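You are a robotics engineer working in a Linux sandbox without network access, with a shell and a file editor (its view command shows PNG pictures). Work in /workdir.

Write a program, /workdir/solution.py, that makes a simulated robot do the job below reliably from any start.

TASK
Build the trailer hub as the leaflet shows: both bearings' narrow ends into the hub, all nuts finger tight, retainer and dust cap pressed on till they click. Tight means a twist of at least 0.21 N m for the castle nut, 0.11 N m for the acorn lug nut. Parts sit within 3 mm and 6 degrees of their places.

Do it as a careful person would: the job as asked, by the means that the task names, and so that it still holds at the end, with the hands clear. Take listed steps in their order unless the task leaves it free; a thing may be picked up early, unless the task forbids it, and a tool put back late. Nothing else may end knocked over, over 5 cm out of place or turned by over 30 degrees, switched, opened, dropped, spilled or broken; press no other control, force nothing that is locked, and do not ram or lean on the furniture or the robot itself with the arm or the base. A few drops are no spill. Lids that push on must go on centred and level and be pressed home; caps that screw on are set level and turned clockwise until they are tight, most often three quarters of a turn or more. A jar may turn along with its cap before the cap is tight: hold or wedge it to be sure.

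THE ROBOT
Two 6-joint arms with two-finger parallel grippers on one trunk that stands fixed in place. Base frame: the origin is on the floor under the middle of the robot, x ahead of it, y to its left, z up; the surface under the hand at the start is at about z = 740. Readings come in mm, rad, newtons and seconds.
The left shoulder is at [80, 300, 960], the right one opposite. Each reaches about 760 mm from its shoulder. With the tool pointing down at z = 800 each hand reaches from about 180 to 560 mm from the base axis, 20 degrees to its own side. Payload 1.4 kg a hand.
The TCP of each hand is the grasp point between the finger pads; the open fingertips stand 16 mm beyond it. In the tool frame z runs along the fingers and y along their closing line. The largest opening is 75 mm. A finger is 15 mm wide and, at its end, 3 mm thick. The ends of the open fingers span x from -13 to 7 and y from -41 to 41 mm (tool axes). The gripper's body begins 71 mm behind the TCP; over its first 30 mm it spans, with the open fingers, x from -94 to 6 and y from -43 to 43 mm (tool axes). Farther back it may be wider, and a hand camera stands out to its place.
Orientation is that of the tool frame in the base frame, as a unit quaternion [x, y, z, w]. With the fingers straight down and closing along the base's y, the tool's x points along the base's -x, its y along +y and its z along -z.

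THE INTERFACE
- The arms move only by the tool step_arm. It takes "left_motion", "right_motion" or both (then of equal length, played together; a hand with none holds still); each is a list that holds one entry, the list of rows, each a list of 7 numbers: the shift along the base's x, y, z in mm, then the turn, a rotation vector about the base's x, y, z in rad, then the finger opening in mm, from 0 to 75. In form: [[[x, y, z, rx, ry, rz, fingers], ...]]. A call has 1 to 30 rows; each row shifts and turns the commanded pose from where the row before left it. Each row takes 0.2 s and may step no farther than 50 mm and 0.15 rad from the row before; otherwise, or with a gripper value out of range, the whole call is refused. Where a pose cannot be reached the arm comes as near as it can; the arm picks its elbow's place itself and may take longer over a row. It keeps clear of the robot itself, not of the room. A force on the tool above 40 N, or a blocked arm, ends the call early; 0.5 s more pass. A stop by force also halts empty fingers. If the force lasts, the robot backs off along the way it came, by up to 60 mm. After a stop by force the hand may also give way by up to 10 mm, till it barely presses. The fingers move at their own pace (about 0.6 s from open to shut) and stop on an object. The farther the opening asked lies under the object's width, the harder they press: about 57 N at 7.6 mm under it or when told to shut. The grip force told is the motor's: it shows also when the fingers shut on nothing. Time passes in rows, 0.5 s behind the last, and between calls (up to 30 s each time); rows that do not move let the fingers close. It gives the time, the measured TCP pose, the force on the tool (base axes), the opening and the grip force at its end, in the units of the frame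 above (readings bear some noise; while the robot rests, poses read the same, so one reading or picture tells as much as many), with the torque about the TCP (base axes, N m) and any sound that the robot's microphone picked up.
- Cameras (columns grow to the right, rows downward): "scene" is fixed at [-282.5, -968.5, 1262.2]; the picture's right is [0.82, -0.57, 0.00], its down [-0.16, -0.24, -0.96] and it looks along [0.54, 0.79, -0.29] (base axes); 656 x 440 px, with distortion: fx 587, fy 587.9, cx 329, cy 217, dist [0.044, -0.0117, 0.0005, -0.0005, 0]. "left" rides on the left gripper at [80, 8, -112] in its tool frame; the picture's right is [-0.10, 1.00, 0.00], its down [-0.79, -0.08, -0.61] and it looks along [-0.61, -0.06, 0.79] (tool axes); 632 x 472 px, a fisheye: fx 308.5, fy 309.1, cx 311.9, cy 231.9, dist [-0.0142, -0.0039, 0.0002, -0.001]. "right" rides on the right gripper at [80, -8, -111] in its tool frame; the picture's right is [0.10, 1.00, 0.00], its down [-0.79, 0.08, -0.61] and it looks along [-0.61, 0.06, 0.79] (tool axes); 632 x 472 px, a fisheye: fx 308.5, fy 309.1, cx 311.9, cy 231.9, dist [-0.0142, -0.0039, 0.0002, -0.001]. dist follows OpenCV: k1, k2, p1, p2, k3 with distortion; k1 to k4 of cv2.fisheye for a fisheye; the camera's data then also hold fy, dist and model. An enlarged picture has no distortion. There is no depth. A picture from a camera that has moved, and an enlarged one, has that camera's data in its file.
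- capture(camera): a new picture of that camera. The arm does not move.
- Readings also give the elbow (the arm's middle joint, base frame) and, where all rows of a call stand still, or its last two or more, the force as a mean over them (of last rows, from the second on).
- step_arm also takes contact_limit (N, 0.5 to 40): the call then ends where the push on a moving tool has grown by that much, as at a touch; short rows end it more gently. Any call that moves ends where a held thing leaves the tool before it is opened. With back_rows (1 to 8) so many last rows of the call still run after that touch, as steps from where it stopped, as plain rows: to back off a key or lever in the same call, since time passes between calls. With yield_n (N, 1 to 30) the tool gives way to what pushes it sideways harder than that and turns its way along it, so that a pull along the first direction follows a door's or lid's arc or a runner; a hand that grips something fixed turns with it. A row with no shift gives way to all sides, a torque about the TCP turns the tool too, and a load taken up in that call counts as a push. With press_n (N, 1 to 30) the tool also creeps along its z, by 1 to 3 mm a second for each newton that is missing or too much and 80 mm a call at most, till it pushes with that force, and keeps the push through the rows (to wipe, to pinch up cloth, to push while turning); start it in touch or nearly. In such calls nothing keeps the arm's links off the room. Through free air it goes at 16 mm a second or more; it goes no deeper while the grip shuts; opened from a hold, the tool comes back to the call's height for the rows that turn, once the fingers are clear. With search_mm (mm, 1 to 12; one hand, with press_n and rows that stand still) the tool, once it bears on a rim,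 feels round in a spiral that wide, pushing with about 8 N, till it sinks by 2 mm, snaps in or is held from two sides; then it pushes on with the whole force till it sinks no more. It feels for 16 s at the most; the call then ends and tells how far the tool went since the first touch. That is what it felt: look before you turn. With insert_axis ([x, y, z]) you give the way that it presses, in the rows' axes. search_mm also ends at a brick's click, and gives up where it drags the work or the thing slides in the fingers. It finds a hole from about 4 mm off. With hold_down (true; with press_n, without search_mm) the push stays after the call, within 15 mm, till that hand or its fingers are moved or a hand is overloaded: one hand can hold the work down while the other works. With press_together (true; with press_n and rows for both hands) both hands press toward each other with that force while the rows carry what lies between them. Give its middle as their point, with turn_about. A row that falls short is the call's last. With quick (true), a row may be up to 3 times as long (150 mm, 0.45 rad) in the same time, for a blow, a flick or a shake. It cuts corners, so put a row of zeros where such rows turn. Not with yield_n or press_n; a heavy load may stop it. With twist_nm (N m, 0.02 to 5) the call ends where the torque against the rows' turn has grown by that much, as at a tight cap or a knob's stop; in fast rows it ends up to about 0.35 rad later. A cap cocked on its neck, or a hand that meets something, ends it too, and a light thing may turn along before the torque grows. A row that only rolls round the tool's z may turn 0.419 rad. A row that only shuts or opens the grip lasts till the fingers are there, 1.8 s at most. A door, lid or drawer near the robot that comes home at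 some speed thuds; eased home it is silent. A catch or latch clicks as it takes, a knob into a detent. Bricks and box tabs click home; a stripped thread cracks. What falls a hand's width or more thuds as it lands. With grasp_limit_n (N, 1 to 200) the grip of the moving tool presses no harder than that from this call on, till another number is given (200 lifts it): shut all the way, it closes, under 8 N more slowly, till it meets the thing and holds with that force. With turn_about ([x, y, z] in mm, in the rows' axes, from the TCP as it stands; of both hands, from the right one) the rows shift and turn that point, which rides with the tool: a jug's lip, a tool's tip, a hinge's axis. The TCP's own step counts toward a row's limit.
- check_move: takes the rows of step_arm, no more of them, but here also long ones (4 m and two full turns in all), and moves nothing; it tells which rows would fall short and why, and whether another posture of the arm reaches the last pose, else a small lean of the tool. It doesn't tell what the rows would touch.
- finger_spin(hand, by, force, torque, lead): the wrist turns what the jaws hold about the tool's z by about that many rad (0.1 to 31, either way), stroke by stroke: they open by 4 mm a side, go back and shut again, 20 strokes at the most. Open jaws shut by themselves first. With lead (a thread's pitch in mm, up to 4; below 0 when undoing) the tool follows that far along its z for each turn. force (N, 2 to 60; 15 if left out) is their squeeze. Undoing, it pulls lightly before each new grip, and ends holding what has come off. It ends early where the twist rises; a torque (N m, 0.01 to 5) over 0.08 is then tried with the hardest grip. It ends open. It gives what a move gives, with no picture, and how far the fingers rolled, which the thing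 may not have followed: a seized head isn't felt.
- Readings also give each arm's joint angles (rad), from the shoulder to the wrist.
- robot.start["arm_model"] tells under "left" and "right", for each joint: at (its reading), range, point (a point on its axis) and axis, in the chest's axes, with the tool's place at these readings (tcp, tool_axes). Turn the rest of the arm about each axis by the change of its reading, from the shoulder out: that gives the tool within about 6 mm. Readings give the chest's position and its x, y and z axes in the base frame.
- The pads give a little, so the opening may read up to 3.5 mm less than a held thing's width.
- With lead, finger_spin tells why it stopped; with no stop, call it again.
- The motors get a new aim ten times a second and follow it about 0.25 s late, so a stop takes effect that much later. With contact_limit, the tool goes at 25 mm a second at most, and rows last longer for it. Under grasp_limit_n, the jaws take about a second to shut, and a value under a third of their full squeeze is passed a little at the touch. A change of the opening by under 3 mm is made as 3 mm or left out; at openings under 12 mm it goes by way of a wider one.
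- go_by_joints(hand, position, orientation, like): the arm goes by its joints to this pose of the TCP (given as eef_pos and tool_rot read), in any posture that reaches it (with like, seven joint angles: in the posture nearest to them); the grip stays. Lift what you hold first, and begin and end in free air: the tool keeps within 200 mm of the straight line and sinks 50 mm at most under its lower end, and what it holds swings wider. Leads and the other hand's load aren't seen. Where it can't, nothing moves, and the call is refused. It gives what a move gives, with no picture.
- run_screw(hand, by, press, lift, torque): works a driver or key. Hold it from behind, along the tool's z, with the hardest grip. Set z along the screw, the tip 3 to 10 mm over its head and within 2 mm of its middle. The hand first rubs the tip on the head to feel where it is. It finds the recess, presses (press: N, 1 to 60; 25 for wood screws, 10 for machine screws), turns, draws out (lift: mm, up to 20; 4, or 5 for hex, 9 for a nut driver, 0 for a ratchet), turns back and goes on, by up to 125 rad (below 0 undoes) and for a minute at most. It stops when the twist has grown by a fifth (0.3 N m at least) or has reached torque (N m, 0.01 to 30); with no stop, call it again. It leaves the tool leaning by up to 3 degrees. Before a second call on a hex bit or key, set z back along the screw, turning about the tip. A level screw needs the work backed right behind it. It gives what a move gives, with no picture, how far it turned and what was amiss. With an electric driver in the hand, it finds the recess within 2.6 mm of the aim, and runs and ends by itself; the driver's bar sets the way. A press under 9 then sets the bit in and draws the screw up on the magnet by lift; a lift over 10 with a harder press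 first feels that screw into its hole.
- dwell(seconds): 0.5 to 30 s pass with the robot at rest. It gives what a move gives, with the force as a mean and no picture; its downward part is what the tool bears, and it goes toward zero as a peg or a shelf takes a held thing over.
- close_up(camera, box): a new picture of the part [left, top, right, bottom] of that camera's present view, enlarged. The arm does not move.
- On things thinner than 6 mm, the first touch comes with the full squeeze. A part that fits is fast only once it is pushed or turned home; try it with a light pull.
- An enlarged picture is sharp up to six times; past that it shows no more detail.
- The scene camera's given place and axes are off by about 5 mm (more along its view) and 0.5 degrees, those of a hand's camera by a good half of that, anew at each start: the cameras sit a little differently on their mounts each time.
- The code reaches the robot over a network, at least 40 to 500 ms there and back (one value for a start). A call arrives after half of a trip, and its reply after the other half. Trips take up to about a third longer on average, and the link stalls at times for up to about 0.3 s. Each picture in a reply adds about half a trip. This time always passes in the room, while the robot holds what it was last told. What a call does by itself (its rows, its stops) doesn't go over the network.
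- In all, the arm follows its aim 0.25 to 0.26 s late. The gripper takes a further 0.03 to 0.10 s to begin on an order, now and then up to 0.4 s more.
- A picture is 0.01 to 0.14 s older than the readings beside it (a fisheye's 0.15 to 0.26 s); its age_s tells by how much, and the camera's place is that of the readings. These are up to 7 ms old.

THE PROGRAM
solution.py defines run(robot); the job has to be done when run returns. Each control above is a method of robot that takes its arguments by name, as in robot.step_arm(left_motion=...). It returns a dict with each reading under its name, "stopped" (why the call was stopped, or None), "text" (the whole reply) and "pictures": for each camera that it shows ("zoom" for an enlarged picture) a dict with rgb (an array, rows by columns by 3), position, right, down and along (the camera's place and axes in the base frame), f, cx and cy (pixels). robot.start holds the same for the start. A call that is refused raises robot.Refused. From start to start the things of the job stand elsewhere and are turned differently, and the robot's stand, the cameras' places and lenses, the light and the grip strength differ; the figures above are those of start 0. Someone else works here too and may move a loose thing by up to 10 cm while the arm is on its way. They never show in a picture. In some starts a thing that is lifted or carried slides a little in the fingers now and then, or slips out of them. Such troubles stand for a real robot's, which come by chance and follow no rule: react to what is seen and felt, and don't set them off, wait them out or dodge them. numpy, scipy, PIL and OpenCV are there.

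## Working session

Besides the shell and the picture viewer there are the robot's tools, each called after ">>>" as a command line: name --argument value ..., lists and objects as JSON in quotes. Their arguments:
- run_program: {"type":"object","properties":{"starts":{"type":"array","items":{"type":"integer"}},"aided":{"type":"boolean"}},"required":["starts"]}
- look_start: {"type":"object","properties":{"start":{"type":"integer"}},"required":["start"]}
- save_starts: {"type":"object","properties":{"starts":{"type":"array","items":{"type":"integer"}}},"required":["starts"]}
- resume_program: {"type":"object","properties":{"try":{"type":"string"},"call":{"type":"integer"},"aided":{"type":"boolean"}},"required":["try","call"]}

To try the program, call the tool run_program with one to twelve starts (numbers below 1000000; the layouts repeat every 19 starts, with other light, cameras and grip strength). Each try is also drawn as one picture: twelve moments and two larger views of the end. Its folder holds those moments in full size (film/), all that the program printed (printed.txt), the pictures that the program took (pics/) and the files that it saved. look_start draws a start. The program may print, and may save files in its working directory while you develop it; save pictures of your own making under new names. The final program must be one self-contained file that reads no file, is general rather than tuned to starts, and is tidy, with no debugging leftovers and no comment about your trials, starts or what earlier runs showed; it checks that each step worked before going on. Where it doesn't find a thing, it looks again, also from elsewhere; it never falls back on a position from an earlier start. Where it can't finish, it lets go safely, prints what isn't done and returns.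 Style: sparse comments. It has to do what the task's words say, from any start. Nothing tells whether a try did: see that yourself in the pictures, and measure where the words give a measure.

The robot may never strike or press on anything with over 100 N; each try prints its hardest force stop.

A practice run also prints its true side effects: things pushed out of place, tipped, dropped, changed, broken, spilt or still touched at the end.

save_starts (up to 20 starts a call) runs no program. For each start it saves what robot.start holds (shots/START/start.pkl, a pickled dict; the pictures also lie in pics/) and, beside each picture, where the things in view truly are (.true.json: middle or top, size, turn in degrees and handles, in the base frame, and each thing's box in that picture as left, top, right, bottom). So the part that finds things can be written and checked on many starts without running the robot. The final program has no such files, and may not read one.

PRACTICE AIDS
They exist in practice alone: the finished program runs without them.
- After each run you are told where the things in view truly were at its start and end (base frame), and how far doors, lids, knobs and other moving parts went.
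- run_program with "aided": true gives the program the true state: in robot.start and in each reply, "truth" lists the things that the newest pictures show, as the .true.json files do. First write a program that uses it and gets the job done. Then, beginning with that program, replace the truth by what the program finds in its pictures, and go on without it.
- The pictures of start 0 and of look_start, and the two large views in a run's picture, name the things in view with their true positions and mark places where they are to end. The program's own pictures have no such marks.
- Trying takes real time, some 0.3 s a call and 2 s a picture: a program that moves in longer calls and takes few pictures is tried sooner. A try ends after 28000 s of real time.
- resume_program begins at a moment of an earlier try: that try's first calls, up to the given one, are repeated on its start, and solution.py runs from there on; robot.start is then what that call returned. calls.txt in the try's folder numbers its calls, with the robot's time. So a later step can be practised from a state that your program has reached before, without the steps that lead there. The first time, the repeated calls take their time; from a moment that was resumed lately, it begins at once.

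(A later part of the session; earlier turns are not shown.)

```bash
cd /workdir; wc -l src/*.py; cat src/1_geometry.py src/2_shapes.py
```

```text
   76 src/1_geometry.py
  172 src/2_shapes.py
  156 src/3_pictures.py
  251 src/4_arm.py
  119 src/5_room.py
  135 src/6_job.py
  247 src/7_skills.py
  307 src/8_fit.py
 1463 total
"""Builds the trailer hub on its spindle with two arms and their hand cameras."""
import functools
import itertools
import math

import cv2
import numpy as np
from scipy.optimize import least_squares
from scipy.spatial import ConvexHull
from scipy.spatial.transform import Rotation

cv2.setNumThreads(1)
X, Y, Z = np.eye(3)
DEGREE = np.pi / 180
TABLE = 740.0
from devtools import log, trace  #dev


def unit(v):
    return v / (np.linalg.norm(v, axis=-1, keepdims=True) + 1e-12)


def turn(vector):
    return Rotation.from_rotvec(vector).as_matrix()


def rotvec(matrix):
    return Rotation.from_matrix(matrix).as_rotvec()


def angle(a, b):
    return float(np.arccos(np.clip(unit(a) @ unit(b), -1, 1)))


def bearing_of(v):
    return math.atan2(v[1], v[0])


def wrapped(a):
    return (a + np.pi) % (2 * np.pi) - np.pi


def swing(a, b):
    """The least turn that takes direction a to direction b."""
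    axis = np.cross(a, b)
    if np.linalg.norm(axis) < 1e-9:
        axis = np.cross(a, X if abs(unit(a)[0]) < 0.9 else Y)
    return turn(unit(axis) * angle(a, b))


class Pose:
    def __init__(self, p=(0, 0, 0), R=None):
        self.p = np.array(p, float)
        self.R = np.eye(3) if R is None else np.array(R, float)

    def __matmul__(self, other):
        if isinstance(other, Pose):
            return Pose(self.p + self.R @ other.p, self.R @ other.R)
        return np.asarray(other, float) @ self.R.T + self.p

    @property
    def inv(self):
        return Pose(-self.R.T @ self.p, self.R.T)

    @property
    def axis(self):
        return self.R[:, 2]

    def shifted(self, d):
        return Pose(self.p + d, self.R)

    def turned(self, R, about=None):
        about = self.p if about is None else about
        return Pose(about + R @ (self.p - about), R @ self.R)


# ---------------------------------------------------------------- shapes

class Lathe:
    """A surface of revolution; the profile (r, z) runs with the solid on its left."""

    def __init__(self, profile, at=(0, 0), faint=(), step=2.0, solid=True):
        self.at, self.solid = np.array([*at, 0.0]), solid
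        profile = np.array(profile, float)
        self.a, self.b = profile[:-1], profile[1:]
        along = unit(self.b - self.a)
        self.normal = np.c_[along[:, 1], -along[:, 0]]
        closed = np.allclose(profile[0], profile[-1])
        rings = []
        for i, (r, z) in enumerate(profile[:-1] if closed else profile):
            if r > 0:
                before = self.normal[i - 1 if i or closed else 0]
                after = self.normal[min(i, len(along) - 1)]
                count = int(np.clip(2 * np.pi * r / step, 12, 90))
                for t in np.arange(count) * 2 * np.pi / count:
                    rings.append([r, z, np.cos(t), np.sin(t), *before, *after, i not in faint])
        self.rings = np.array(rings)
        walls = [(i, (k + 0.5) / n) for i, length in enumerate(np.linalg.norm(self.b - self.a, axis=1))
                 for n in [int(round(length / step))] for k in range(n) if abs(self.normal[i, 0]) > 0.2]
        self.wall = np.array([[*(self.a[i] + s * (self.b[i] - self.a[i])), *self.normal[i]]
                              for i, s in walls]).reshape(-1, 4)

    def edges(self, eye):
        eye = eye - self.at
        r, z, c, s, r1, z1, r2, z2, sharp = self.rings.T
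        out, up = eye[0] * c + eye[1] * s - r, eye[2] - z
        front1, front2 = r1 * out + z1 * up > 0, r2 * out + z2 * up > 0
        keep = (front1 != front2) | ((sharp > 0) & front1)
        points, tangents = [np.c_[r * c, r * s, z][keep]], [np.c_[-s, c, 0 * s][keep]]
        r, z, nr, nz = self.wall.T
        cos = (r - nz / nr * (eye[2] - z)) / (np.hypot(*eye[:2]) + 1e-9)
        keep = (abs(cos) < 0.97) & (nr > 0)
        for sign in (1, -1):
            t = np.arctan2(eye[1], eye[0]) + sign * np.arccos(cos[keep])
            c, s = np.cos(t), np.sin(t)
            points.append(np.c_[(r[keep] + 0.01) * c, (r[keep] + 0.01) * s, z[keep]])
            tangents.append(np.c_[-nz[keep] * c, -nz[keep] * s, nr[keep]])
        return np.vstack(points) + self.at, np.vstack(tangents)

    def hides(self, points, eye):
        if not self.solid:
            return np.zeros(len(points), bool)
        p, d = (points - self.at)[:, None], unit(eye - points)[:, None]
        nr, nz = self.normal.T
        level = abs(nr) < 1e-6
        gap = (self.normal * self.a).sum(1) - nz * p[..., 2]
        rate = nz * d[..., 2]
        qa = nr ** 2 * (d[..., :2] ** 2).sum(-1) - rate ** 2
        qb = nr ** 2 * (p[..., :2] * d[..., :2]).sum(-1) + gap * rate
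        qc = nr ** 2 * (p[..., :2] ** 2).sum(-1) - gap ** 2
        root = qb ** 2 - qa * qc
        hidden = np.zeros(len(points), bool)
        span = self.b - self.a
        with np.errstate(all="ignore"):
            for sign in (1, -1):
                t = np.where(level, gap / rate, (sign * np.sqrt(root) - qb) / qa)
                r = np.hypot(p[..., 0] + t * d[..., 0], p[..., 1] + t * d[..., 1]) - self.a[:, 0]
                z = p[..., 2] + t * d[..., 2] - self.a[:, 1]
                s = (r * span[:, 0] + z * span[:, 1]) / (span ** 2).sum(1)
                hidden |= ((t > 0.4) & (s >= 0) & (s <= 1) & (abs(r * nr + z * nz) < 0.05)).any(1)
        return hidden


class Block:
    """A convex solid given by its corners."""

    def __init__(self, corners, step=2.0, solid=True, drawn=True):
        corners = np.array(corners, float)
        hull = ConvexHull(corners)
        self.corners, self.solid = corners, solid
        self.planes = np.unique(hull.equations.round(5), axis=0)
        samples = []
        for i, face in enumerate(hull.simplices if drawn else []):
            for k, j in enumerate(hull.neighbors[i]):
                n1, n2 = hull.equations[i, :3], hull.equations[j, :3]
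                if j > i and n1 @ n2 < 0.999:
                    a, b = corners[np.delete(face, k)]
                    n = int(np.linalg.norm(b - a) / step)
                    samples += [[*(a + (m + 0.5) / n * (b - a)), *unit(b - a), *n1, *n2] for m in range(n)]
        self.samples = np.array(samples).reshape(-1, 4, 3)

    def edges(self, eye):
        p, tangent, n1, n2 = self.samples.transpose(1, 0, 2)
        keep = (((eye - p) * n1).sum(1) > 0) | (((eye - p) * n2).sum(1) > 0)
        return p[keep], tangent[keep]

    def hides(self, points, eye, margin=-0.05):
        if not self.solid:
            return np.zeros(len(points), bool)
        height = points @ self.planes[:, :3].T + self.planes[:, 3] - margin
        rate = (eye - points) @ self.planes[:, :3].T + 1e-9
        t = -height / rate
        return np.where(rate < 0, t, 0).max(1).clip(0) < np.where(rate > 0, t, 1).min(1).clip(None, 1)


class Squashed:
    def __init__(self, piece, scale):
        self.piece, self.scale = piece, np.array(scale)

    def edges(self, eye):
        points, tangents = self.piece.edges(eye / self.scale)
        return points * self.scale, unit(tangents * self.scale)

    def hides(self, points, eye):
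        return self.piece.hides(points / self.scale, eye / self.scale)


def prism(outline, z0, z1, at=(0, 0), **kw):
    return Block([(x + at[0], y + at[1], z) for x, y in outline for z in (z0, z1)], **kw)


def polygon(radius, n, phase=0.0):
    return [(radius * np.cos(t), radius * np.sin(t)) for t in phase + np.arange(n) * 2 * np.pi / n]


def rectangle(a, b):
    return [(a, b), (-a, b), (-a, -b), (a, -b)]


def outline_of(shape, pose, eye, others=()):
    """The edge points and tangents of a shape that can be seen from eye, in the shape's frame."""
    local = pose.inv @ eye
    points, tangents = map(np.vstack, zip(*(piece.edges(local) for piece in shape)))
    for pieces, where in [(shape, pose), *others]:
        into, seen_from = where.inv @ pose, where.inv @ eye
        for piece in pieces:
            keep = ~piece.hides(into @ points, seen_from)
            points, tangents = points[keep], tangents[keep]
    return points, tangents


SEAL = [Lathe([(20.2, 0), (25, 0), (25.05, 9.5), (22, 9.8), (20.3, 9.7), (19.3, 8.6), (19.3, 0.9), (20.2, 0)], faint=(5, 6))]
BEARING = [Lathe([(13.87, 0), (21.35, 0), (21.35, 2.1), (19.5, 2.1), (17.5, 13), (17.9, 13), (17.9, 14.6), (13.87, 14.6),
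                  (12.85, 13.55), (12.85, 0.95), (13.87, 0)], faint=(3, 4, 5))]
WASHER = [Lathe([(9.9, 0), (18.5, 0), (18.55, 2.5), (18.1, 2.9), (9.9, 2.9), (9.9, 0)], faint=(2,))]
RETAINER = [Lathe([(17.5, 0), (19.85, 0), (19.85, 14), (19.42, 14.6), (9.9, 14.6), (9.9, 12.8), (17.5, 12.8), (17.5, 0)],
                  faint=(2, 5, 6))]
CAP = [Lathe([(23, 0), (24.6, 0), (24.5, 4), (27.4, 4), (27.5, 5.6), (24.5, 5.2), (24.7, 29.7), (23.6, 33.4),
              (12, 35.7), (0, 36)], faint=(2, 3, 6))]
CASTLE = [Block([(x, y, z) for radius, z in ((16.55, 0), (16.55, 11.4), (16, 12.4)) for x, y in polygon(radius, 6)], step=1.2),
          prism(polygon(11.4, 6), 12.3, 12.4, step=1.2, solid=False),
          *(Block([turn((k + 0.5) * np.pi / 3 * Z) @ [x, y, z] for x in (11.3, 13.65) for y in (-3.85, 3.85)
                   for z in (12.4, 16.2)], step=3.7) for k in range(6))]
LUG = [Lathe([(6.7, 6), (6.7, 0.9), (7.55, 0), (10, 0), (10.5, 0.5), (10.4, 6.2), (6.7, 6)], faint=(0, 4), step=1.5),
       prism(polygon(11.05, 6), 6.6, 27.5, step=1.2),
       Lathe([(9.35, 27.6), (8.95, 29.8), (7.75, 31.8), (5.5, 33.4), (2.9, 34.4), (0, 34.7)], faint=(1, 2, 3, 4), step=1.5)]
STUDS = np.array([(x, y, 70.5) for x, y in polygon(57.15, 5)])
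HUB = [Lathe([(14.6, 0), (29, 0), (29, 44.2), (72, 44.2), (72, 52.3), (28.9, 52.3), (28.9, 60.8), (28.9, 75),
              (25, 74.9), (25, 68.5), (22, 68.5), (22, 60.2), (14.6, 60.2), (14.6, 0)], faint=(0, 2, 5), step=2.5),
       *(Lathe([(6.1, 52.4), (6.1, 69.5), (5.1, 70.5), (0, 70.5)], at=stud[:2], faint=(1, 2)) for stud in STUDS)]
STAND = [prism(rectangle(60, 75), 9.9, 10, step=4), prism(rectangle(60, 75), 0, 9.9, drawn=False),
         prism(rectangle(22, 22), 10, 46, drawn=False), prism(rectangle(38.35, 38.35), 48.2, 48.4, step=4),
         Lathe([(23.1, 52), (23.1, 57.2), (19.1, 57.4), (19.1, 67.8), (12.35, 68), (12.35, 130.9), (9.35, 130.9),
                (9.35, 148.3), (8.5, 149.3), (0, 149.3)], faint=(0, 7)),
         *(Lathe([(5.1, 14.6), (0, 14.6)], at=xy, step=3) for xy in rectangle(49.3, 64.3))]
PEGS = [(x, 85) for x in range(-100, 101, 50)]
BOARD = [prism(rectangle(130, 120), 9.9, 10, step=6), prism(rectangle(130, 120), 0, 9.9, drawn=False),
         *(Lathe([(5.6, 10), (5.6, 18), (0, 18)], at=xy, step=1.5) for xy in PEGS)]


def fingers(opening):
    tip = [(x, y, 16) for x in (-3.5, 7.3) for y in (-0.1, 2.87)]
    root = [(x, y, -4) for x in (-23, 7.3) for y in (0.2, 6.35)]
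    rest = [(x, y, -70) for x in (-79, 7.3) for y in (1.5, 20)]
    return [Block([(x, side * (opening / 2 + y), z) for x, y, z in corners], step=0.8, drawn=drawn)
            for side in (1, -1) for corners, drawn in ((tip + root, True), (root + rest, False))]
```

```bash
cd /workdir; cat src/3_pictures.py src/4_arm.py
```

```text
# ---------------------------------------------------------------- pictures

class Picture:
    """A picture with its camera at pose (x right, y down, z along the view)."""

    def __init__(self, data, pose):
        self.rgb, self.pose = np.ascontiguousarray(data["rgb"]), pose
        self.f = np.array([data["f"], data.get("fy", data["f"])])
        self.centre = np.array([data["cx"], data["cy"]])
        self.dist = data["dist"] if data.get("model") == "fisheye" else None

    def project(self, points):
        v = self.pose.inv @ points
        if self.dist is None:
            return self.centre + self.f * v[..., :2] / np.maximum(v[..., 2:], 1e-3)
        r = np.hypot(v[..., 0], v[..., 1]) + 1e-9
        t = np.arctan2(r, v[..., 2])
        k = self.dist
        t = np.where(t < 1.05, t * (1 + t * t * (k[0] + t * t * (k[1] + t * t * (k[2] + t * t * k[3])))), 9)
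        return self.centre + self.f * v[..., :2] * (t / r)[..., None]

    def sample(self, points, grain):
        """The colours at an array of points about grain mm apart, and where they are known."""
        uv = self.project(points).astype(np.float32)
        shrink = grain * self.f[0] / np.linalg.norm(points[len(points) // 2, points.shape[1] // 2] - self.pose.p)
        rgb = cv2.GaussianBlur(self.rgb, (0, 0), 0.45 * shrink) if shrink > 1.3 else self.rgb
        known = ((uv > 1) & (uv < np.array(rgb.shape[1::-1]) - 2)).all(-1)
        return cv2.remap(rgb, uv, None, cv2.INTER_LINEAR, borderMode=cv2.BORDER_REPLICATE), known


class Patch:
    """The part of a picture round a point, seen squarely, at grain mm a pixel."""

    def __init__(self, picture, point, half, grain):
        eye = picture.pose.p
        self.pose = Pose(eye, swing(picture.pose.axis, point - eye) @ picture.pose.R)
        distance = np.linalg.norm(point - eye)
        self.grain, self.f, self.half = grain, distance / grain, int(half / grain)
        u, v = np.meshgrid(*2 * [np.arange(-self.half, self.half + 1) * grain])
        self.rgb, self.known = picture.sample(self.pose @ np.dstack([u, v, 0 * u + distance]), grain)
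        tone = cv2.GaussianBlur(np.log(self.rgb.astype(np.float32) + 20), (0, 0), 0.8)
        gx, gy = (cv2.Sobel(tone, -1, i, 1 - i, scale=1 / 8) for i in (1, 0))
        self.tensor = np.dstack([(a * b).sum(2) for a, b in ((gx, gx), (gx, gy), (gy, gy))])
        self.tensor *= self.known[..., None]

    def project(self, points, tangents):
        v, t = self.pose.inv @ points, tangents @ self.pose.R
        xy = v[:, :2] / v[:, 2:]
        along = unit(t[:, :2] - xy * t[:, 2:])
        return self.half + self.f * xy, np.c_[-along[:, 1], along[:, 0]], v

    def covers(self, uv):
        i = np.clip(uv.round().astype(int), 0, 2 * self.half)
        return self.known[i[:, 1], i[:, 0]] & (abs(uv - self.half).max(1) < self.half - 1)

    @staticmethod
    def across(tensor, nx, ny):
        xx, xy, yy = np.moveaxis(tensor, -1, 0)
        energy = xx * nx * nx + 2 * xy * nx * ny + yy * ny * ny
        return np.sqrt(np.maximum(energy - 4 * (xx + yy - energy), 0))

    def profiles(self, uv, normal, offsets):
        at = (uv[:, None] + normal[:, None] * offsets[:, None]).astype(np.float32)
        return self.across(cv2.remap(self.tensor, at, None, cv2.INTER_LINEAR), normal[:, :1], normal[:, 1:])

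    def responses(self):
        if not hasattr(self, "maps"):
            t = np.arange(12) * np.pi / 12
            self.maps = np.array([cv2.GaussianBlur(edginess(self.across(self.tensor, np.cos(a), np.sin(a)), 0.05),
                                                   (0, 0), 0.8) for a in t], np.float32)
        return self.maps


def edginess(strength, half=0.03):
    return strength ** 2 / (strength ** 2 + half ** 2)


def search(patch, shape, pose, reach, others=(), count=1, samples=150):
    """Slide a shape across the patch by up to reach mm; gives the best (score, pose) pairs."""
    points, tangents = outline_of(shape, pose, patch.pose.p, others)
    if len(points) < 12:
        return []
    pick = np.linspace(0, len(points) - 1, min(samples, len(points))).astype(int)
    uv, normal, _ = patch.project(pose @ points[pick], tangents[pick] @ pose.R.T)
    n = max(1, int(reach / patch.grain))
    bins = np.round(np.arctan2(normal[:, 1], normal[:, 0]) / np.pi * 12).astype(int) % 12
    maps, total = patch.responses(), np.zeros((2 * n + 1, 2 * n + 1), np.float32)
    for (u, v), b in zip(uv.round().astype(int).tolist(), bins):
        u0, v0 = max(0, n - u), max(0, n - v)
        part = maps[b, max(0, v - n):max(0, v + n + 1), max(0, u - n):max(0, u + n + 1)]
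        total[v0:v0 + part.shape[0], u0:u0 + part.shape[1]] += part
    peaks = np.argwhere(total == cv2.dilate(total, np.ones((5, 5))))
    peaks = peaks[np.argsort(-total[tuple(peaks.T)])[:count]]
    scale = (patch.pose.inv @ pose.p)[2] / patch.f
    return [(total[v, u] / len(pick), pose.shifted(patch.pose.R @ [u - n, v - n, 0] * scale)) for v, u in peaks]


def refine(patch, shape, pose, prior, slack, others=(), reaches=(5, 4, 3, 2, 2)):
    """Pull a shape's edges onto those of the patch, held to prior within slack (mm, rad)."""
    stiff = np.repeat(1 / np.array(slack, float) ** 2, 3)
    points, tangents = outline_of(shape, pose, patch.pose.p, others)
    if len(points) < 12:
        return pose
    for reach in reaches:
        uv, normal, v = patch.project(pose @ points, tangents @ pose.R.T)
        offsets = np.arange(-reach - 1, reach + 1.1, 0.5)
        g = patch.profiles(uv, normal, offsets)
        left, mid, right = g[:, :-2], g[:, 1:-1], g[:, 2:]
        shift = offsets[1:-1] + 0.25 * (left - right) / np.minimum(left - 2 * mid + right, -1e-9)
        worth = edginess(mid) * ((mid > left) & (mid >= right))
        shift = np.where(worth > 0, shift, 99)
        push = patch.f / v[:, 2:] * np.c_[normal, -(normal * v[:, :2]).sum(1) / v[:, 2]] @ patch.pose.R.T
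        J = np.c_[push, np.cross(points @ pose.R.T, push)]
        off = np.r_[pose.p - prior.p, rotvec(pose.R @ prior.R.T)]
        step = np.zeros(6)
        for width in (0.7 * reach, 0.5 * reach, 0.4 * reach):
            w = worth * np.exp(-0.5 * ((shift - (J @ step)[:, None]) / width) ** 2)
            w /= (w.sum(1, keepdims=True) + 0.15) * (2 * width) ** 2
            step = np.linalg.solve(J.T * w.sum(1) @ J + np.diag(stiff), J.T @ (w * shift).sum(1) - stiff * off)
        pose = Pose(pose.p + step[:3], turn(step[3:]) @ pose.R)
    return pose


def match(patch, shape, pose, others=()):
    """The share of a shape's visible edges that lie on edges of the patch, and their number."""
    points, tangents = outline_of(shape, pose, patch.pose.p, others)
    uv, normal, _ = patch.project(pose @ points, tangents @ pose.R.T)
    inside = patch.covers(uv)
    if inside.sum() < 12:
        return 0.0, 0
    g = patch.profiles(uv[inside], normal[inside], np.arange(-2, 2.1, 0.5))
    peak = g[:, 2:-2].max(1)
    return float((edginess(peak) * (peak >= g.max(1) * 0.97)).mean()), int(inside.sum())


def locate(picture, kind, guesses, reach, slack, others=(), tries=3):
    """The pose near one of the guesses at which a kind of thing best fits the picture, and how well."""
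    middle = kind.middle * Z
    coarse = Patch(picture, guesses[0] @ middle, kind.span + reach + 4, 2.4 * kind.grain)
    hits = [(score, pose, guess) for guess in guesses
            for score, pose in search(coarse, kind.shape, guess, reach, others, count=2)]
    best, fine = (None, 0.0), None
    for _, pose, guess in sorted(hits, key=lambda hit: -hit[0])[:tries]:
        prior = Pose(pose.p, guess.R)
        pose = refine(coarse, kind.shape, pose, prior, slack, others, (4, 3, 2, 2))
        if fine is None or np.linalg.norm(pose.p - anchor) > 4:
            fine, anchor = Patch(picture, pose @ middle, kind.span + 8, kind.grain), pose.p
        pose = refine(fine, kind.shape, pose, prior, slack, others, (4, 3, 2))
        score = match(fine, kind.shape, pose, others)[0]
        if score > best[1]:
            best = pose, score
            shown = fine  #dev
    if best[0] is not None: trace(kind.name, shown, [(kind.shape, best[0], others)], best[1])  #dev
    return best


# ---------------------------------------------------------------- arms

DOWN = np.diag([-1.0, 1, -1])
PINCH = np.array([2.0, 0, 11])
LOWEST = np.array([-2.58, -1.53, 0.04, -1.53, 0.04, -2.05])
HIGHEST = np.array([3.01, 2.05, 3.05, 1.53, 3.10, 2.05])
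STIFFNESS = np.array([75, 75, 75, 20, 10, 10])
FRICTION = np.array([5, 20, 17, 11.5, 10, 9.5]) / 1000
SAG = np.array([0, 2, 3, 0, 0, 0]) / 1000
LINKS = np.array([[0, 0, 0], [20, 0, 0], [0, 0, 264], [245, 0, 60], [74, 0, 0], [0, 0, 0]])
AXES = (2, 1, 1, 1, 2, 0)
PARKED = np.array([-0.5, -0.35, 1.6, 0.9, 1.57, 0])


class Trouble(Exception):
    """A step did not go as meant and has to be taken up anew."""


def about(axis, a):
    R, i, j = np.zeros(np.shape(a) + (3, 3)), (axis + 1) % 3, (axis + 2) % 3
    R[..., axis, axis], R[..., j, i], R[..., i, j] = 1, np.sin(a), -np.sin(a)
    R[..., i, i] = R[..., j, j] = np.cos(a)
    return R


def shoulder(side):
    return np.array([60, 300 * side, 960.0])


def senses(side):
    return np.array([-side, 1, 1, 1, side, -side])


def frames(side, q):
    """The place and axes of each joint and, last, of the tool; q may hold many postures."""
    turns = (q - np.array([0, 0, 1, 0, 1, 0]) * np.pi / 2) * senses(side)
    chain = [(shoulder(side), np.eye(3))]
    for k, (link, axis) in enumerate(zip(LINKS, AXES)):
        p, R = chain[-1]
        chain.append((p + R @ link, R @ about(axis, turns[..., k])))
    p, R = chain[-1]
    return chain[1:] + [(p + R @ [166.3, 0, -44], R @ about(1, np.pi / 2))]


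def forward(side, q):
    return Pose(*frames(side, q)[-1])


def jacobian(side, q, point):
    joints = frames(side, q)[:6]
    axes = np.array([R[:, axis] * sense for (_, R), axis, sense in zip(joints, AXES, senses(side))])
    return np.hstack([np.cross(axes, point - np.array([p for p, _ in joints])), axes]).T


def inverse(side, pose):
    """The joint angles for a tool pose; out of reach, the elbow's angle falls below its range."""
    w = pose @ [-44, 0, -166.3] - shoulder(side)
    yaw = math.atan2(w[1], w[0])
    M = about(2, -yaw) @ pose.R @ about(1, -np.pi / 2)
    pitch = math.atan2(-M[2, 0], M[0, 0])
    x, z = math.hypot(w[0], w[1]) - 20 - 74 * math.cos(pitch), w[2] + 74 * math.sin(pitch)
    forearm = math.hypot(245, 60)
    cos = (x * x + z * z - 264 ** 2 - forearm ** 2) / (2 * 264 * forearm)
    bend = math.acos(max(cos, -1)) if cos < 1 else -math.acosh(cos)
    lift = math.atan2(x, z) - math.atan2(forearm * math.sin(bend), 264 + forearm * math.cos(bend))
    elbow = bend + math.atan2(60, 245)
    return np.array([-side * yaw, lift, elbow, pitch - lift - elbow + np.pi / 2,
                     side * math.asin(np.clip(M[1, 0], -1, 1)) + np.pi / 2, -side * math.atan2(-M[1, 2], M[1, 1])])


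def ease(q):
    """How far a posture is from the joints' stops, the stretched elbow and the folded wrist."""
    low, high = np.maximum(LOWEST, [-9, -0.65, 0.42, -9, 0.3, -9]), np.minimum(HIGHEST, [9, 9, 9, 9, 2.84, 9])
    return np.minimum(q - low, high - q).min(-1)


def tool_axes(heading, lean):
    """Pointing down and, by lean, out toward heading; the camera stays behind."""
    return about(2, heading) @ about(1, -lean) @ DOWN


def between(a, b, step=25.0):
    d, r = b.p - a.p, rotvec(b.R @ a.R.T)
    n = int(max(np.linalg.norm(d) / step, np.linalg.norm(r) / 0.12)) + 1
    return [Pose(a.p + t * d, turn(t * r) @ a.R) for t in np.arange(1, n + 1) / n]


def camera_of(data):
    u, _, v = np.linalg.svd(np.array([data["right"], data["down"], data["along"]]).T)
    return Pose(data["position"], u @ v)


class Hand:
    """One arm with its gripper and camera. Its aims lead the joints by as much as friction holds them back."""

    def __init__(self, robot, name):
        self.robot, self.name, self.side = robot, name, 1 if name == "left" else -1
        self.reply, self.lens = robot.start, robot.start["pictures"][name]
        self.read = np.delete(self.reply[name + "_joint angles"], 2)
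        self.offsets, self.local, self.heard = np.zeros(6), np.zeros(6), []
        self.mount = self.given = forward(self.side, self.read).inv @ camera_of(self.lens)
        self.aim, self.adrift = self.read, True
        self.opening, self.held, self.hold = 75.0, None, None

    @property
    def q(self):
        return self.read + self.offsets + self.local

    @property
    def pose(self):
        return forward(self.side, self.q)

    @property
    def width(self):
        return self.reply[self.name + "_gripper_width"]

    @property  #dev
    def force(self):  #dev
        return np.array(self.reply[self.name + "_ft_force"])  #dev

    @property
    def part(self):
        return self.pose @ self.hold

    def register(self, seen, known):
        """Bend the joints' offsets, for the work at this spot, so that a point is seen where it is known to be."""
        self.local = self.local + np.linalg.solve(jacobian(self.side, self.q, seen), np.r_[known - seen, 0, 0, 0])

    def balanced(self, q, force=np.zeros(3), point=PINCH):
        """The aim at which the arm rests at a posture with its load, and bears on a point with a force."""
        tool = forward(self.side, q)
        torque = jacobian(self.side, q, tool @ point)[:3].T @ force
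        if self.held:
            torque += jacobian(self.side, q, tool @ self.hold @ (self.held.kind.middle * Z))[2] * self.held.kind.weight
        return q - self.offsets - self.local - SAG + torque / 1000 / STIFFNESS

    def call(self, control, **arguments):
        self.reply = getattr(self.robot, control)(**arguments)
        self.read = np.delete(self.reply[self.name + "_joint angles"], 2)
        self.heard += [line for line in self.reply["text"].splitlines() if line.startswith("heard")]
        odd = [l for l in self.reply['text'].splitlines() if not l.startswith(('time_s', 'left_', 'right_', 'chest', 'truth'))]  #dev
        if odd: log('   !', odd)  #dev

    def send(self, aims, **options):
        rows, a, pace = [], forward(self.side, self.aim), 3 if options.get("quick") else 1
        before = self.read  #dev
        for aim in aims:
            b = forward(self.side, aim)
            d, r = b.p - a.p, rotvec(b.R @ a.R.T)
            n = int(max(np.linalg.norm(d) / 49, np.linalg.norm(r) / 0.148) / pace) + 1
            rows += [[*(d / n).tolist(), *(r / n).tolist(), float(self.opening)]] * n
            a = b
        for k in range(0, len(rows), 30):
            self.call("step_arm", **{self.name + "_motion": [rows[k:k + 30]]}, **options)
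            if self.reply["stopped"] or "short" in self.reply["text"]:
                self.aim, self.adrift = self.read, True
                raise Trouble(self.reply["stopped"] or "the arm fell short")
        import devtools; devtools.moved(self, before, aims)  #dev
        self.aim = np.array(aims[-1])

    def anchor(self):
        """In free air, make the commanded pose known again."""
        if self.adrift:
            aim = self.balanced(self.q)
            pose = forward(self.side, aim)
            self.call("go_by_joints", hand=self.name, position=pose.p.tolist(),
                      orientation=Rotation.from_matrix(pose.R).as_quat().tolist(), like=np.insert(aim, 2, 0).tolist())
            self.aim, self.adrift = aim, False

    def follow(self, postures, wait=0, rest=2, force=np.zeros(3), **options):
        last, way, aims = self.q, np.zeros(6), []
        for q in postures:
            moves = abs(q - last) > 0.0015
            way, last = np.where(moves, np.sign(q - last), way), np.where(moves, q, last)
            aims.append(np.clip(self.balanced(q, force) + way * FRICTION, LOWEST, HIGHEST))
        self.send([self.balanced(self.q)] * wait + aims + aims[-1:] * rest, **options)

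    def line(self, goal, step=25.0, **options):
        postures = [inverse(self.side, pose) for pose in between(self.pose, goal, step)]
        if ease(np.array(postures)).min() < -0.1:
            raise Trouble("out of reach")
        self.follow(postures, **options)

    def settle(self, goal, point=PINCH, weights=(1, 1, 0.5), rounds=5):
        """Trim the pose with as few joints as will do, for each that moves stops a little astray."""
        scale, extra = np.array([*weights, 45, 45, 25]), np.zeros(6)
        for _ in range(rounds):
            pose = self.pose
            miss = scale * np.r_[goal @ point - pose @ point, rotvec(goal.R @ pose.R.T)]
            J = scale[:, None] * jacobian(self.side, self.q, pose @ point)
            best = (miss @ miss - 0.15, np.zeros(6))
            for used in itertools.product((0, 1), repeat=6):
                step = np.linalg.lstsq(J * used, miss, rcond=None)[0]
                scatter = (J * used * (0.0013 + 0.08 * abs(step))) ** 2
                best = min(best, (((miss - J @ step) ** 2).sum() + scatter.sum(), step), key=lambda b: b[0])
            step = best[1]
            log('   settle', miss, step * 1e3)  #dev
            if abs(step).max() < 1e-6:
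                return
            q = self.q + step
            self.send([self.balanced(q) + extra + FRICTION * np.tanh(step / 0.002)] * 2)
            extra = np.clip(extra + np.where(abs(step) > 0.002, 0.6 * (q - self.q), 0), -0.012, 0.012)

    def push(self, force, point):
        """Bear down on something with a force."""
        give = np.linalg.solve(jacobian(self.side, self.q, self.pose @ point), np.r_[-Z, 0, 0, 0])
        start, end = self.aim, self.balanced(self.q, -force * Z, point) + FRICTION * np.tanh(give / 0.0007)
        self.send([(start + end) / 2, end, end, end])

    def drift(self, point):
        """How a point of the tool moves, and the tool turns, for each mm that the shoulder alone lowers it."""
        column = jacobian(self.side, self.q, self.pose @ point)[:, 1]
        return column / -column[2]

    def dip(self, depth, point, force=2.0):
        """Go down by the shoulder alone, so that no other joint strays."""
        joint = np.eye(6)[1]
        step = joint * depth / -jacobian(self.side, self.q, self.pose @ point)[2, 1]
        self.send([self.balanced(self.q + share * step, -force * Z, point) + joint * FRICTION for share in (0.5, 1, 1, 1)])

    def relax(self):
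        self.send([self.balanced(self.q)])

    def grip(self, opening, squeeze=200):
        self.opening = float(np.clip(opening, 0, 75))
        self.send([self.aim] * 3, grasp_limit_n=squeeze)

    @property
    def eye(self):
        return self.pose @ self.mount

    def look(self, *spots):
        """A picture: the whole view, or enlarged to take in the spots (point, radius)."""
        if spots:
            view, corners = Picture(self.lens, self.eye), []
            for point, radius in spots:
                half = view.f[0] * radius / np.linalg.norm(point - view.pose.p)
                corners += [view.project(point) + half, view.project(point) - half]
            size = np.array(view.rgb.shape[1::-1])
            low = np.clip(np.min(corners, 0), 0, size - 60)
            box = [*low, *np.clip(np.max(corners, 0), low + 60, size)]
        if spots and max(box[2] - box[0], box[3] - box[1]) < 380:
            reply = self.robot.close_up(camera=self.name, box=[int(b) for b in box])
        else:
            reply = self.robot.capture(camera=self.name)
        data = reply["pictures"].get("zoom") or reply["pictures"][self.name]
        self.read = inverse(self.side, camera_of(data) @ self.given.inv)
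        import devtools; devtools.keep(dict(data=data, side=self.side, read=self.read, offsets=self.offsets + self.local, mount=(self.mount.p, self.mount.R), width=self.width, truth=reply.get('truth'), t=self.reply['time_s'])); self.truth = reply.get('truth')  #dev
        return Picture(data, self.eye)
```

```bash
cd /workdir; cat src/5_room.py src/6_job.py
```

```text
# ---------------------------------------------------------------- things and free room

class Kind:
    def __init__(self, name, shape, radius, height, width=None, pinch=6.0, sides=0, grain=0.25, weight=0.0):
        self.name, self.shape, self.radius, self.height = name, shape, radius, height
        self.width, self.pinch, self.sides, self.grain = width or 2 * radius, pinch, sides, grain
        self.middle, self.span, self.weight = height / 2, math.hypot(radius, height / 2), weight

    def spins(self, pose):
        """The poses that look different when the thing is turned about its axis."""
        return [pose @ Pose(R=about(2, a)) for a in (np.arange(6) * np.pi / 3 / self.sides if self.sides else [0.0])]

    def nearest(self, pose, like):
        """Of the poses that look the same, the one most like another."""
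        if not self.sides:
            return Pose(pose.p, swing(like.axis, pose.axis) @ like.R)
        return max((pose @ Pose(R=about(2, 2 * np.pi * k / self.sides)) for k in range(self.sides)),
                   key=lambda same: same.R[:, 0] @ like.R[:, 0])

    def posed(self, centre, axis, spin=0.0):
        """The pose with this middle and axis; unspun, its y is level."""
        R = about(2, bearing_of(axis)) @ about(1, angle(axis, Z)) @ about(2, spin)
        return Pose(centre - self.middle * R[:, 2], R)

    def rise(self, axis):
        """How high the middle lies over the lowest point."""
        return self.middle * abs(axis[2]) + self.radius * math.hypot(*axis[:2])


def upended(shape, height):
    return [Lathe(np.vstack([piece.a, piece.b[-1:]])[::-1] * [1, -1] + [0, height], faint=(5, 6, 7))
            for piece in shape]


seal = Kind("grease seal", SEAL, 25, 9.6)
inner = Kind("inner bearing", BEARING, 21.4, 14.6)
outer = Kind("outer bearing", upended(BEARING, 14.6), 21.4, 14.6, pinch=14.5)
hub = Kind("hub", HUB, 72, 75, width=57.8, pinch=63, sides=5, grain=0.45, weight=7)
washer = Kind("washer", WASHER, 18.5, 2.9, pinch=3)
castle = Kind("castle nut", CASTLE, 16.5, 16.2, width=28.6, pinch=8, sides=6, grain=0.2)
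retainer = Kind("retainer", RETAINER, 19.9, 14.6, pinch=10)
cap = Kind("dust cap", CAP, 27.5, 36, width=49, pinch=20)
lug = Kind("lug nut", LUG, 11, 34.7, width=19.1, pinch=20, sides=6, grain=0.2)
stand = Kind("stand", STAND, 96, 149.3, sides=2, grain=0.5)
board = Kind("board", BOARD, 177, 18, sides=1, grain=0.8)


class Thing:
    def __init__(self, kind, pose):
        self.kind, self.pose = kind, pose

    @property
    def centre(self):
        return self.pose @ (self.kind.middle * Z)

    def solids(self):
        kind, axis, p, yaw = self.kind, self.pose.axis, self.pose.p, bearing_of(self.pose.R[:, 0])
        if kind is stand:
            return [solid(p, 0, 10, (60, 75), yaw), solid(p, 0, 52, (24, 24), yaw), solid(p + 44 * Z, 0, 7, (39, 39), yaw),
                    solid(p, 23.2, 58), solid(p, 19.1, 68), solid(p, 12.5, 131), solid(p, 9.4, 149.3),
                    *(solid(self.pose @ [x, y, 0], 6, 15) for x, y in rectangle(49.3, 64.3))]
        if kind is board:
            return [solid(p, 0, 10, (130, 120), yaw), solid(self.pose @ [85, 10, 0], 0, 18, (5, 13), yaw),
                    *(solid(self.pose @ [x, y, 0], 6, 18) for x, y in PEGS)]
        if kind is hub and axis[2] > 0.97:
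            return [solid(p, 29, 75), solid(p + 44 * Z, 72, 9), *(solid(top - 18 * Z, 6.5, 18) for top in self.pose @ STUDS)]
        level, rise = math.hypot(*axis[:2]), kind.rise(axis)
        if level > 0.8:
            return [solid(self.centre - rise * Z, 0, 2 * rise, (kind.middle, kind.radius), bearing_of(axis))]
        radius = kind.width / 2 if kind is cap and self.pose.p[2] > TABLE + 100 else kind.radius
        return [solid(self.centre - rise * Z, radius + kind.middle * level / 2, 2 * rise)]


def solid(foot, radius, height, half=(0, 0), yaw=0.0):
    """An upright box with rounded corners."""
    return [*foot[:2], math.cos(yaw), math.sin(yaw), *half, radius, foot[2], foot[2] + height]


def gaps(balls, solids):
    """The least room between each set of balls (x, y, z, radius) and the solids or the table."""
    x, y, z, radius = np.moveaxis(balls[..., None].astype(np.float32), -2, 0)
    cx, cy, c, s, a, b, r, z0, z1 = np.array(solids, np.float32).T
    u, v = abs((x - cx) * c + (y - cy) * s) - a, abs((y - cy) * c - (x - cx) * s) - b
    out = np.hypot(u.clip(0), v.clip(0)) + np.maximum(u, v).clip(None, 0) - r
    over = np.maximum(z0 - z, z - z1)
    distance = np.hypot(out.clip(0), over.clip(0)) + np.maximum(out, over).clip(None, 0)
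    return (distance - radius).min((-1, -2))


def gripper_balls(side, opening):
    rows = ((14.8, -5.5, 3, 1.5), (8, -10, 3, 2.2), (0, -16, 4, 2.9), (-12, -25, 4, 4.5), (-27, -37, 4, 6.5),
            (-45, -58, 4, 8.5), (-62, -84, 5, 10))
    return np.array([(x, way * (opening / 2 + r), z, r) for z, back, n, r in rows
                     for x in np.linspace(back, 7.3 - r, n) for way in (1, -1)]
                    + [(x, y, -70, 9) for x in np.linspace(-85, -2, 6) for y in np.linspace(-34, 34, 7)]
                    + [(-44, 0, -112, 34), (-44, 0, -166, 42), (80, 8 * side, -111, 19)]
                    + [(x, 4 * side, -111, 8) for x in (5, 25, 45)])


def part_balls(kind, hold):
    rings = [(29, 0), (29, 30), (72, 48), (50, 48)] if kind is hub else [(kind.radius, 0), (kind.radius, kind.height)]
    points = [(x, y, z) for radius, z in rings for x, y in polygon(radius, 14 if kind is hub else 8)]
    return np.c_[hold @ (points + [(0, 0, 0)]), np.zeros(len(points) + 1)]


def arm_balls(side, postures, tool):
    chain = frames(side, np.atleast_2d(postures))
    (elbow, _), (wrist, _), (p, R) = chain[2], chain[3], chain[-1]
    forearm = elbow[:, None] + np.linspace(0, 1, 6)[:, None] * (wrist - elbow)[:, None]
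    points = np.concatenate([p[:, None] + tool[:, :3] @ R.transpose(0, 2, 1), forearm], 1)
    return np.dstack([points, np.tile(np.r_[tool[:, 3], [45] * 6], (len(points), 1))])


def sweep(corners, step=0.05):
    """Postures along straight joint moves from corner to corner."""
    return np.vstack([np.linspace(a, b, int(abs((b - a) * [2, 2, 2, 1, 1, 1]).max() / step) + 2)[1:]
                      for a, b in zip(corners, corners[1:])])


# ---------------------------------------------------------------- the workplace

class Bench:
    """What is known of the table, and the moves that go by it."""

    def __init__(self, robot):
        self.left, self.right = self.hands = Hand(robot, "left"), Hand(robot, "right")
        self.things, self.mounted, self.sightings = [], [], []
        self.stand = self.board = self.hub = None
        self.fixtures = [solid([0, 0, 0], 0, TABLE, (2000, 2000)), solid([0, 0, 0], 0, 860, (174, 440)),
                         solid([0, 0, 0], 70, 1600), solid([60, 300, 0], 75, 1060), solid([60, -300, 0], 75, 1060)]
        self.random = np.random.default_rng(0)
        import devtools; devtools.D.clock = lambda: max(h.reply['time_s'] for h in self.hands)  #dev

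    def solids(self, hand, skip=()):
        other = self.right if hand is self.left else self.left
        balls = arm_balls(other.side, other.q, np.array([(0, 0, -10, 50), (-44, 0, -85, 75), (-44, 0, -166, 45),
                                                         (70, 0, -111, 30)]))[0]
        things = [t for t in self.things + self.mounted + [self.stand, self.board] if t and t not in skip and t is not hand.held]
        return (self.fixtures + [s for thing in things for s in thing.solids()]
                + [solid(ball[:3] - ball[3] * Z, ball[3], 2 * ball[3]) for ball in balls])

    def room(self, hand, postures, opening=None, skip=(), laden=True):
        tool = gripper_balls(hand.side, max(hand.opening, hand.width) if opening is None else opening)
        if laden and hand.held:
            tool = np.vstack([tool, part_balls(hand.held.kind, hand.hold)])
        balls, solids = arm_balls(hand.side, postures, tool), np.array(self.solids(hand, skip))
        low, high = (balls[..., :3] - balls[..., 3:]).min((0, 1)), (balls[..., :3] + balls[..., 3:]).max((0, 1))
        size = (np.hypot(solids[:, 4], solids[:, 5]) + solids[:, 6] + 40)[:, None]
        near = ((solids[:, :2] + size > low[:2]) & (solids[:, :2] - size < high[:2])).all(1) & (solids[:, 8] > low[2] - 40)
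        near[0] = True
        return gaps(balls, solids[near]).clip(None, 40)

    def travel(self, hand, goal):
        """Go to a pose by a way that keeps well clear of everything."""
        hand.local = np.zeros(6)
        start, end = hand.q, inverse(hand.side, goal)
        ends = self.room(hand, [start, end]) - 2
        best = None
        for attempt in range(400):
            lifts = [[0, -0.15, -0.1, 0.25, 0, 0] * self.random.uniform(0, 1 + attempt / 20, 6)
                     + self.random.normal(0, min(attempt / 500, 0.3), 6) for _ in range(2)]
            share = self.random.uniform(0, 0.35)
            corners = [start, start + share * (end - start) + lifts[0], end + share * (start - end) + lifts[1], end]
            path = sweep(corners if attempt else [start, end])
            if (best is None or len(path) < len(best)) and ease(path).min() > min(0, ease(start), ease(end)) - 0.01:
                tips = frames(hand.side, path)[-1][0]
                need = np.minimum(*(e + 0.2 * np.linalg.norm(tips - p, axis=1)
                                    for e, p in zip(ends, (hand.pose.p, goal.p)))).clip(None, 30)
                if (self.room(hand, path) >= need).all():
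                    best, last = path, min(attempt * 2, attempt + 10) if best is None else last
            if best is not None and attempt >= last:
                log('  travel', hand.name, goal.p, 'attempts', attempt, 'n', len(best))  #dev
                hand.anchor()
                stride = 1 if hand.held and hand.held.kind is hub else 2
                return hand.follow(best[::-stride][::-1])
        raise Trouble("no free way")

    def make_way(self, hand):
        """Draw the other arm back and to its side."""
        other = self.right if hand is self.left else self.left
        parked = forward(other.side, PARKED)
        if np.linalg.norm(other.pose.p - parked.p) > 40:
            self.travel(other, parked)

    def ground(self, point):
        """The height of the table, the board or the stand's plate under a point."""
        for thing, half in ((self.board, (130, 120)), (self.stand, (60, 75))):
            if thing and (abs(thing.pose.inv @ point)[:2] < half).all():
                return TABLE + 10
        return TABLE

    def viewpoint(self, hand, point, distance, slant, heading=None, off=20 * DEGREE):
        """The tool pose that shows a point from a distance, slant away from the vertical."""
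        if heading is None:
            heading = bearing_of(point - shoulder(hand.side))
        R = tool_axes(heading, slant - off)
        return Pose(point - distance * tool_axes(heading, slant)[:, 2] - R @ hand.mount.p, R)

    def usable(self, hand, pose, room=25):
        q = inverse(hand.side, pose)
        return ease(q) > 0.03 and self.room(hand, q)[0] > room

    def fix_camera(self, hand, pictures):
        """Find where the camera truly sits from the fingertips, which stay put while the table passes."""
        rgb = np.median([picture.rgb for picture in pictures], 0).astype(np.uint8)
        kind = Kind("fingers", fingers(75), 45, 10, grain=0.3)
        guesses = [Pose(unit(hand.mount.p) * depth) for depth in np.arange(-14, 14.1, 2)]
        pose, score = locate(Picture({**hand.lens, "rgb": rgb}, hand.mount), kind, guesses, 10, (5, 0.002), tries=5)
        log('camera', hand.name, pose.p, score)  #dev
        hand.mount = pose.inv @ hand.mount

    def sight_stand(self, hand, picture, reach=8, others=()):
        depths = np.arange(-reach, reach + 1, 8) * 0.75
        ray = unit(self.stand.centre - picture.pose.p)
        pose, score = locate(picture, stand, [self.stand.pose.shifted(ray * d) for d in depths], reach, (8, 0.04), others)
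        if score > 0.3:
            self.sightings.append((hand, hand.read, hand.pose.inv @ pose))
            return pose

    def calibrate(self):
        """Fit the joints' offsets and the stand's place to all sightings of the stand."""
        def place(x):
            return Pose(x[12:15], about(2, x[15]))

        def misfit(x):
            parts = [x[:12] / 0.02, [(x[14] - TABLE) / 0.5]]
            for hand, read, seen in self.sightings:
                pose = forward(hand.side, read + (x[:6] if hand is self.left else x[6:12])) @ seen
                parts += [(pose @ (90 * Z) - place(x) @ (90 * Z)) / 1.5, rotvec(pose.R @ place(x).R.T) / 0.006]
            return np.concatenate(parts)

        R = self.stand.pose.R
        fit = least_squares(misfit, np.r_[self.left.offsets, self.right.offsets, self.stand.pose.p,
                                          bearing_of(R[:, 0])], loss="soft_l1", x_scale="jac")
        self.left.offsets, self.right.offsets, self.stand.pose = fit.x[:6], fit.x[6:12], place(fit.x)
        log('calibrate', np.degrees(fit.x[:12]), fit.x[12:15], np.degrees(fit.x[15]), 'rms', np.sqrt((fit.fun[13:].reshape(-1, 6) ** 2).mean(0)))  #dev

    def study_stand(self, hand, count):
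        seen = []
        for _ in range(count):
            poses = [self.viewpoint(hand, self.stand.centre, self.random.uniform(230, 330 if hand is self.left else 450),
                                    self.random.uniform(18, 60) * DEGREE, self.random.uniform(-1.8, 1.8))
                     for _ in range(150)]
            poses = [pose for pose in poses if pose.p[2] > 925 and self.usable(hand, pose)][:20]
            if poses:
                goal = max(poses, key=lambda pose: min([np.linalg.norm((inverse(hand.side, pose) - q) * [1, 2, 2, 1, 1, 0.4])
                                                        for q in seen] or [-np.linalg.norm(pose.p - hand.pose.p)]))
                self.travel(hand, goal)
                picture = hand.look((self.stand.centre, 135))
                if self.sight_stand(hand, picture, 32 if len(seen) < 2 else 16, [(fingers(hand.width), hand.pose)]):
                    seen.append(hand.q)
                    self.calibrate()
```

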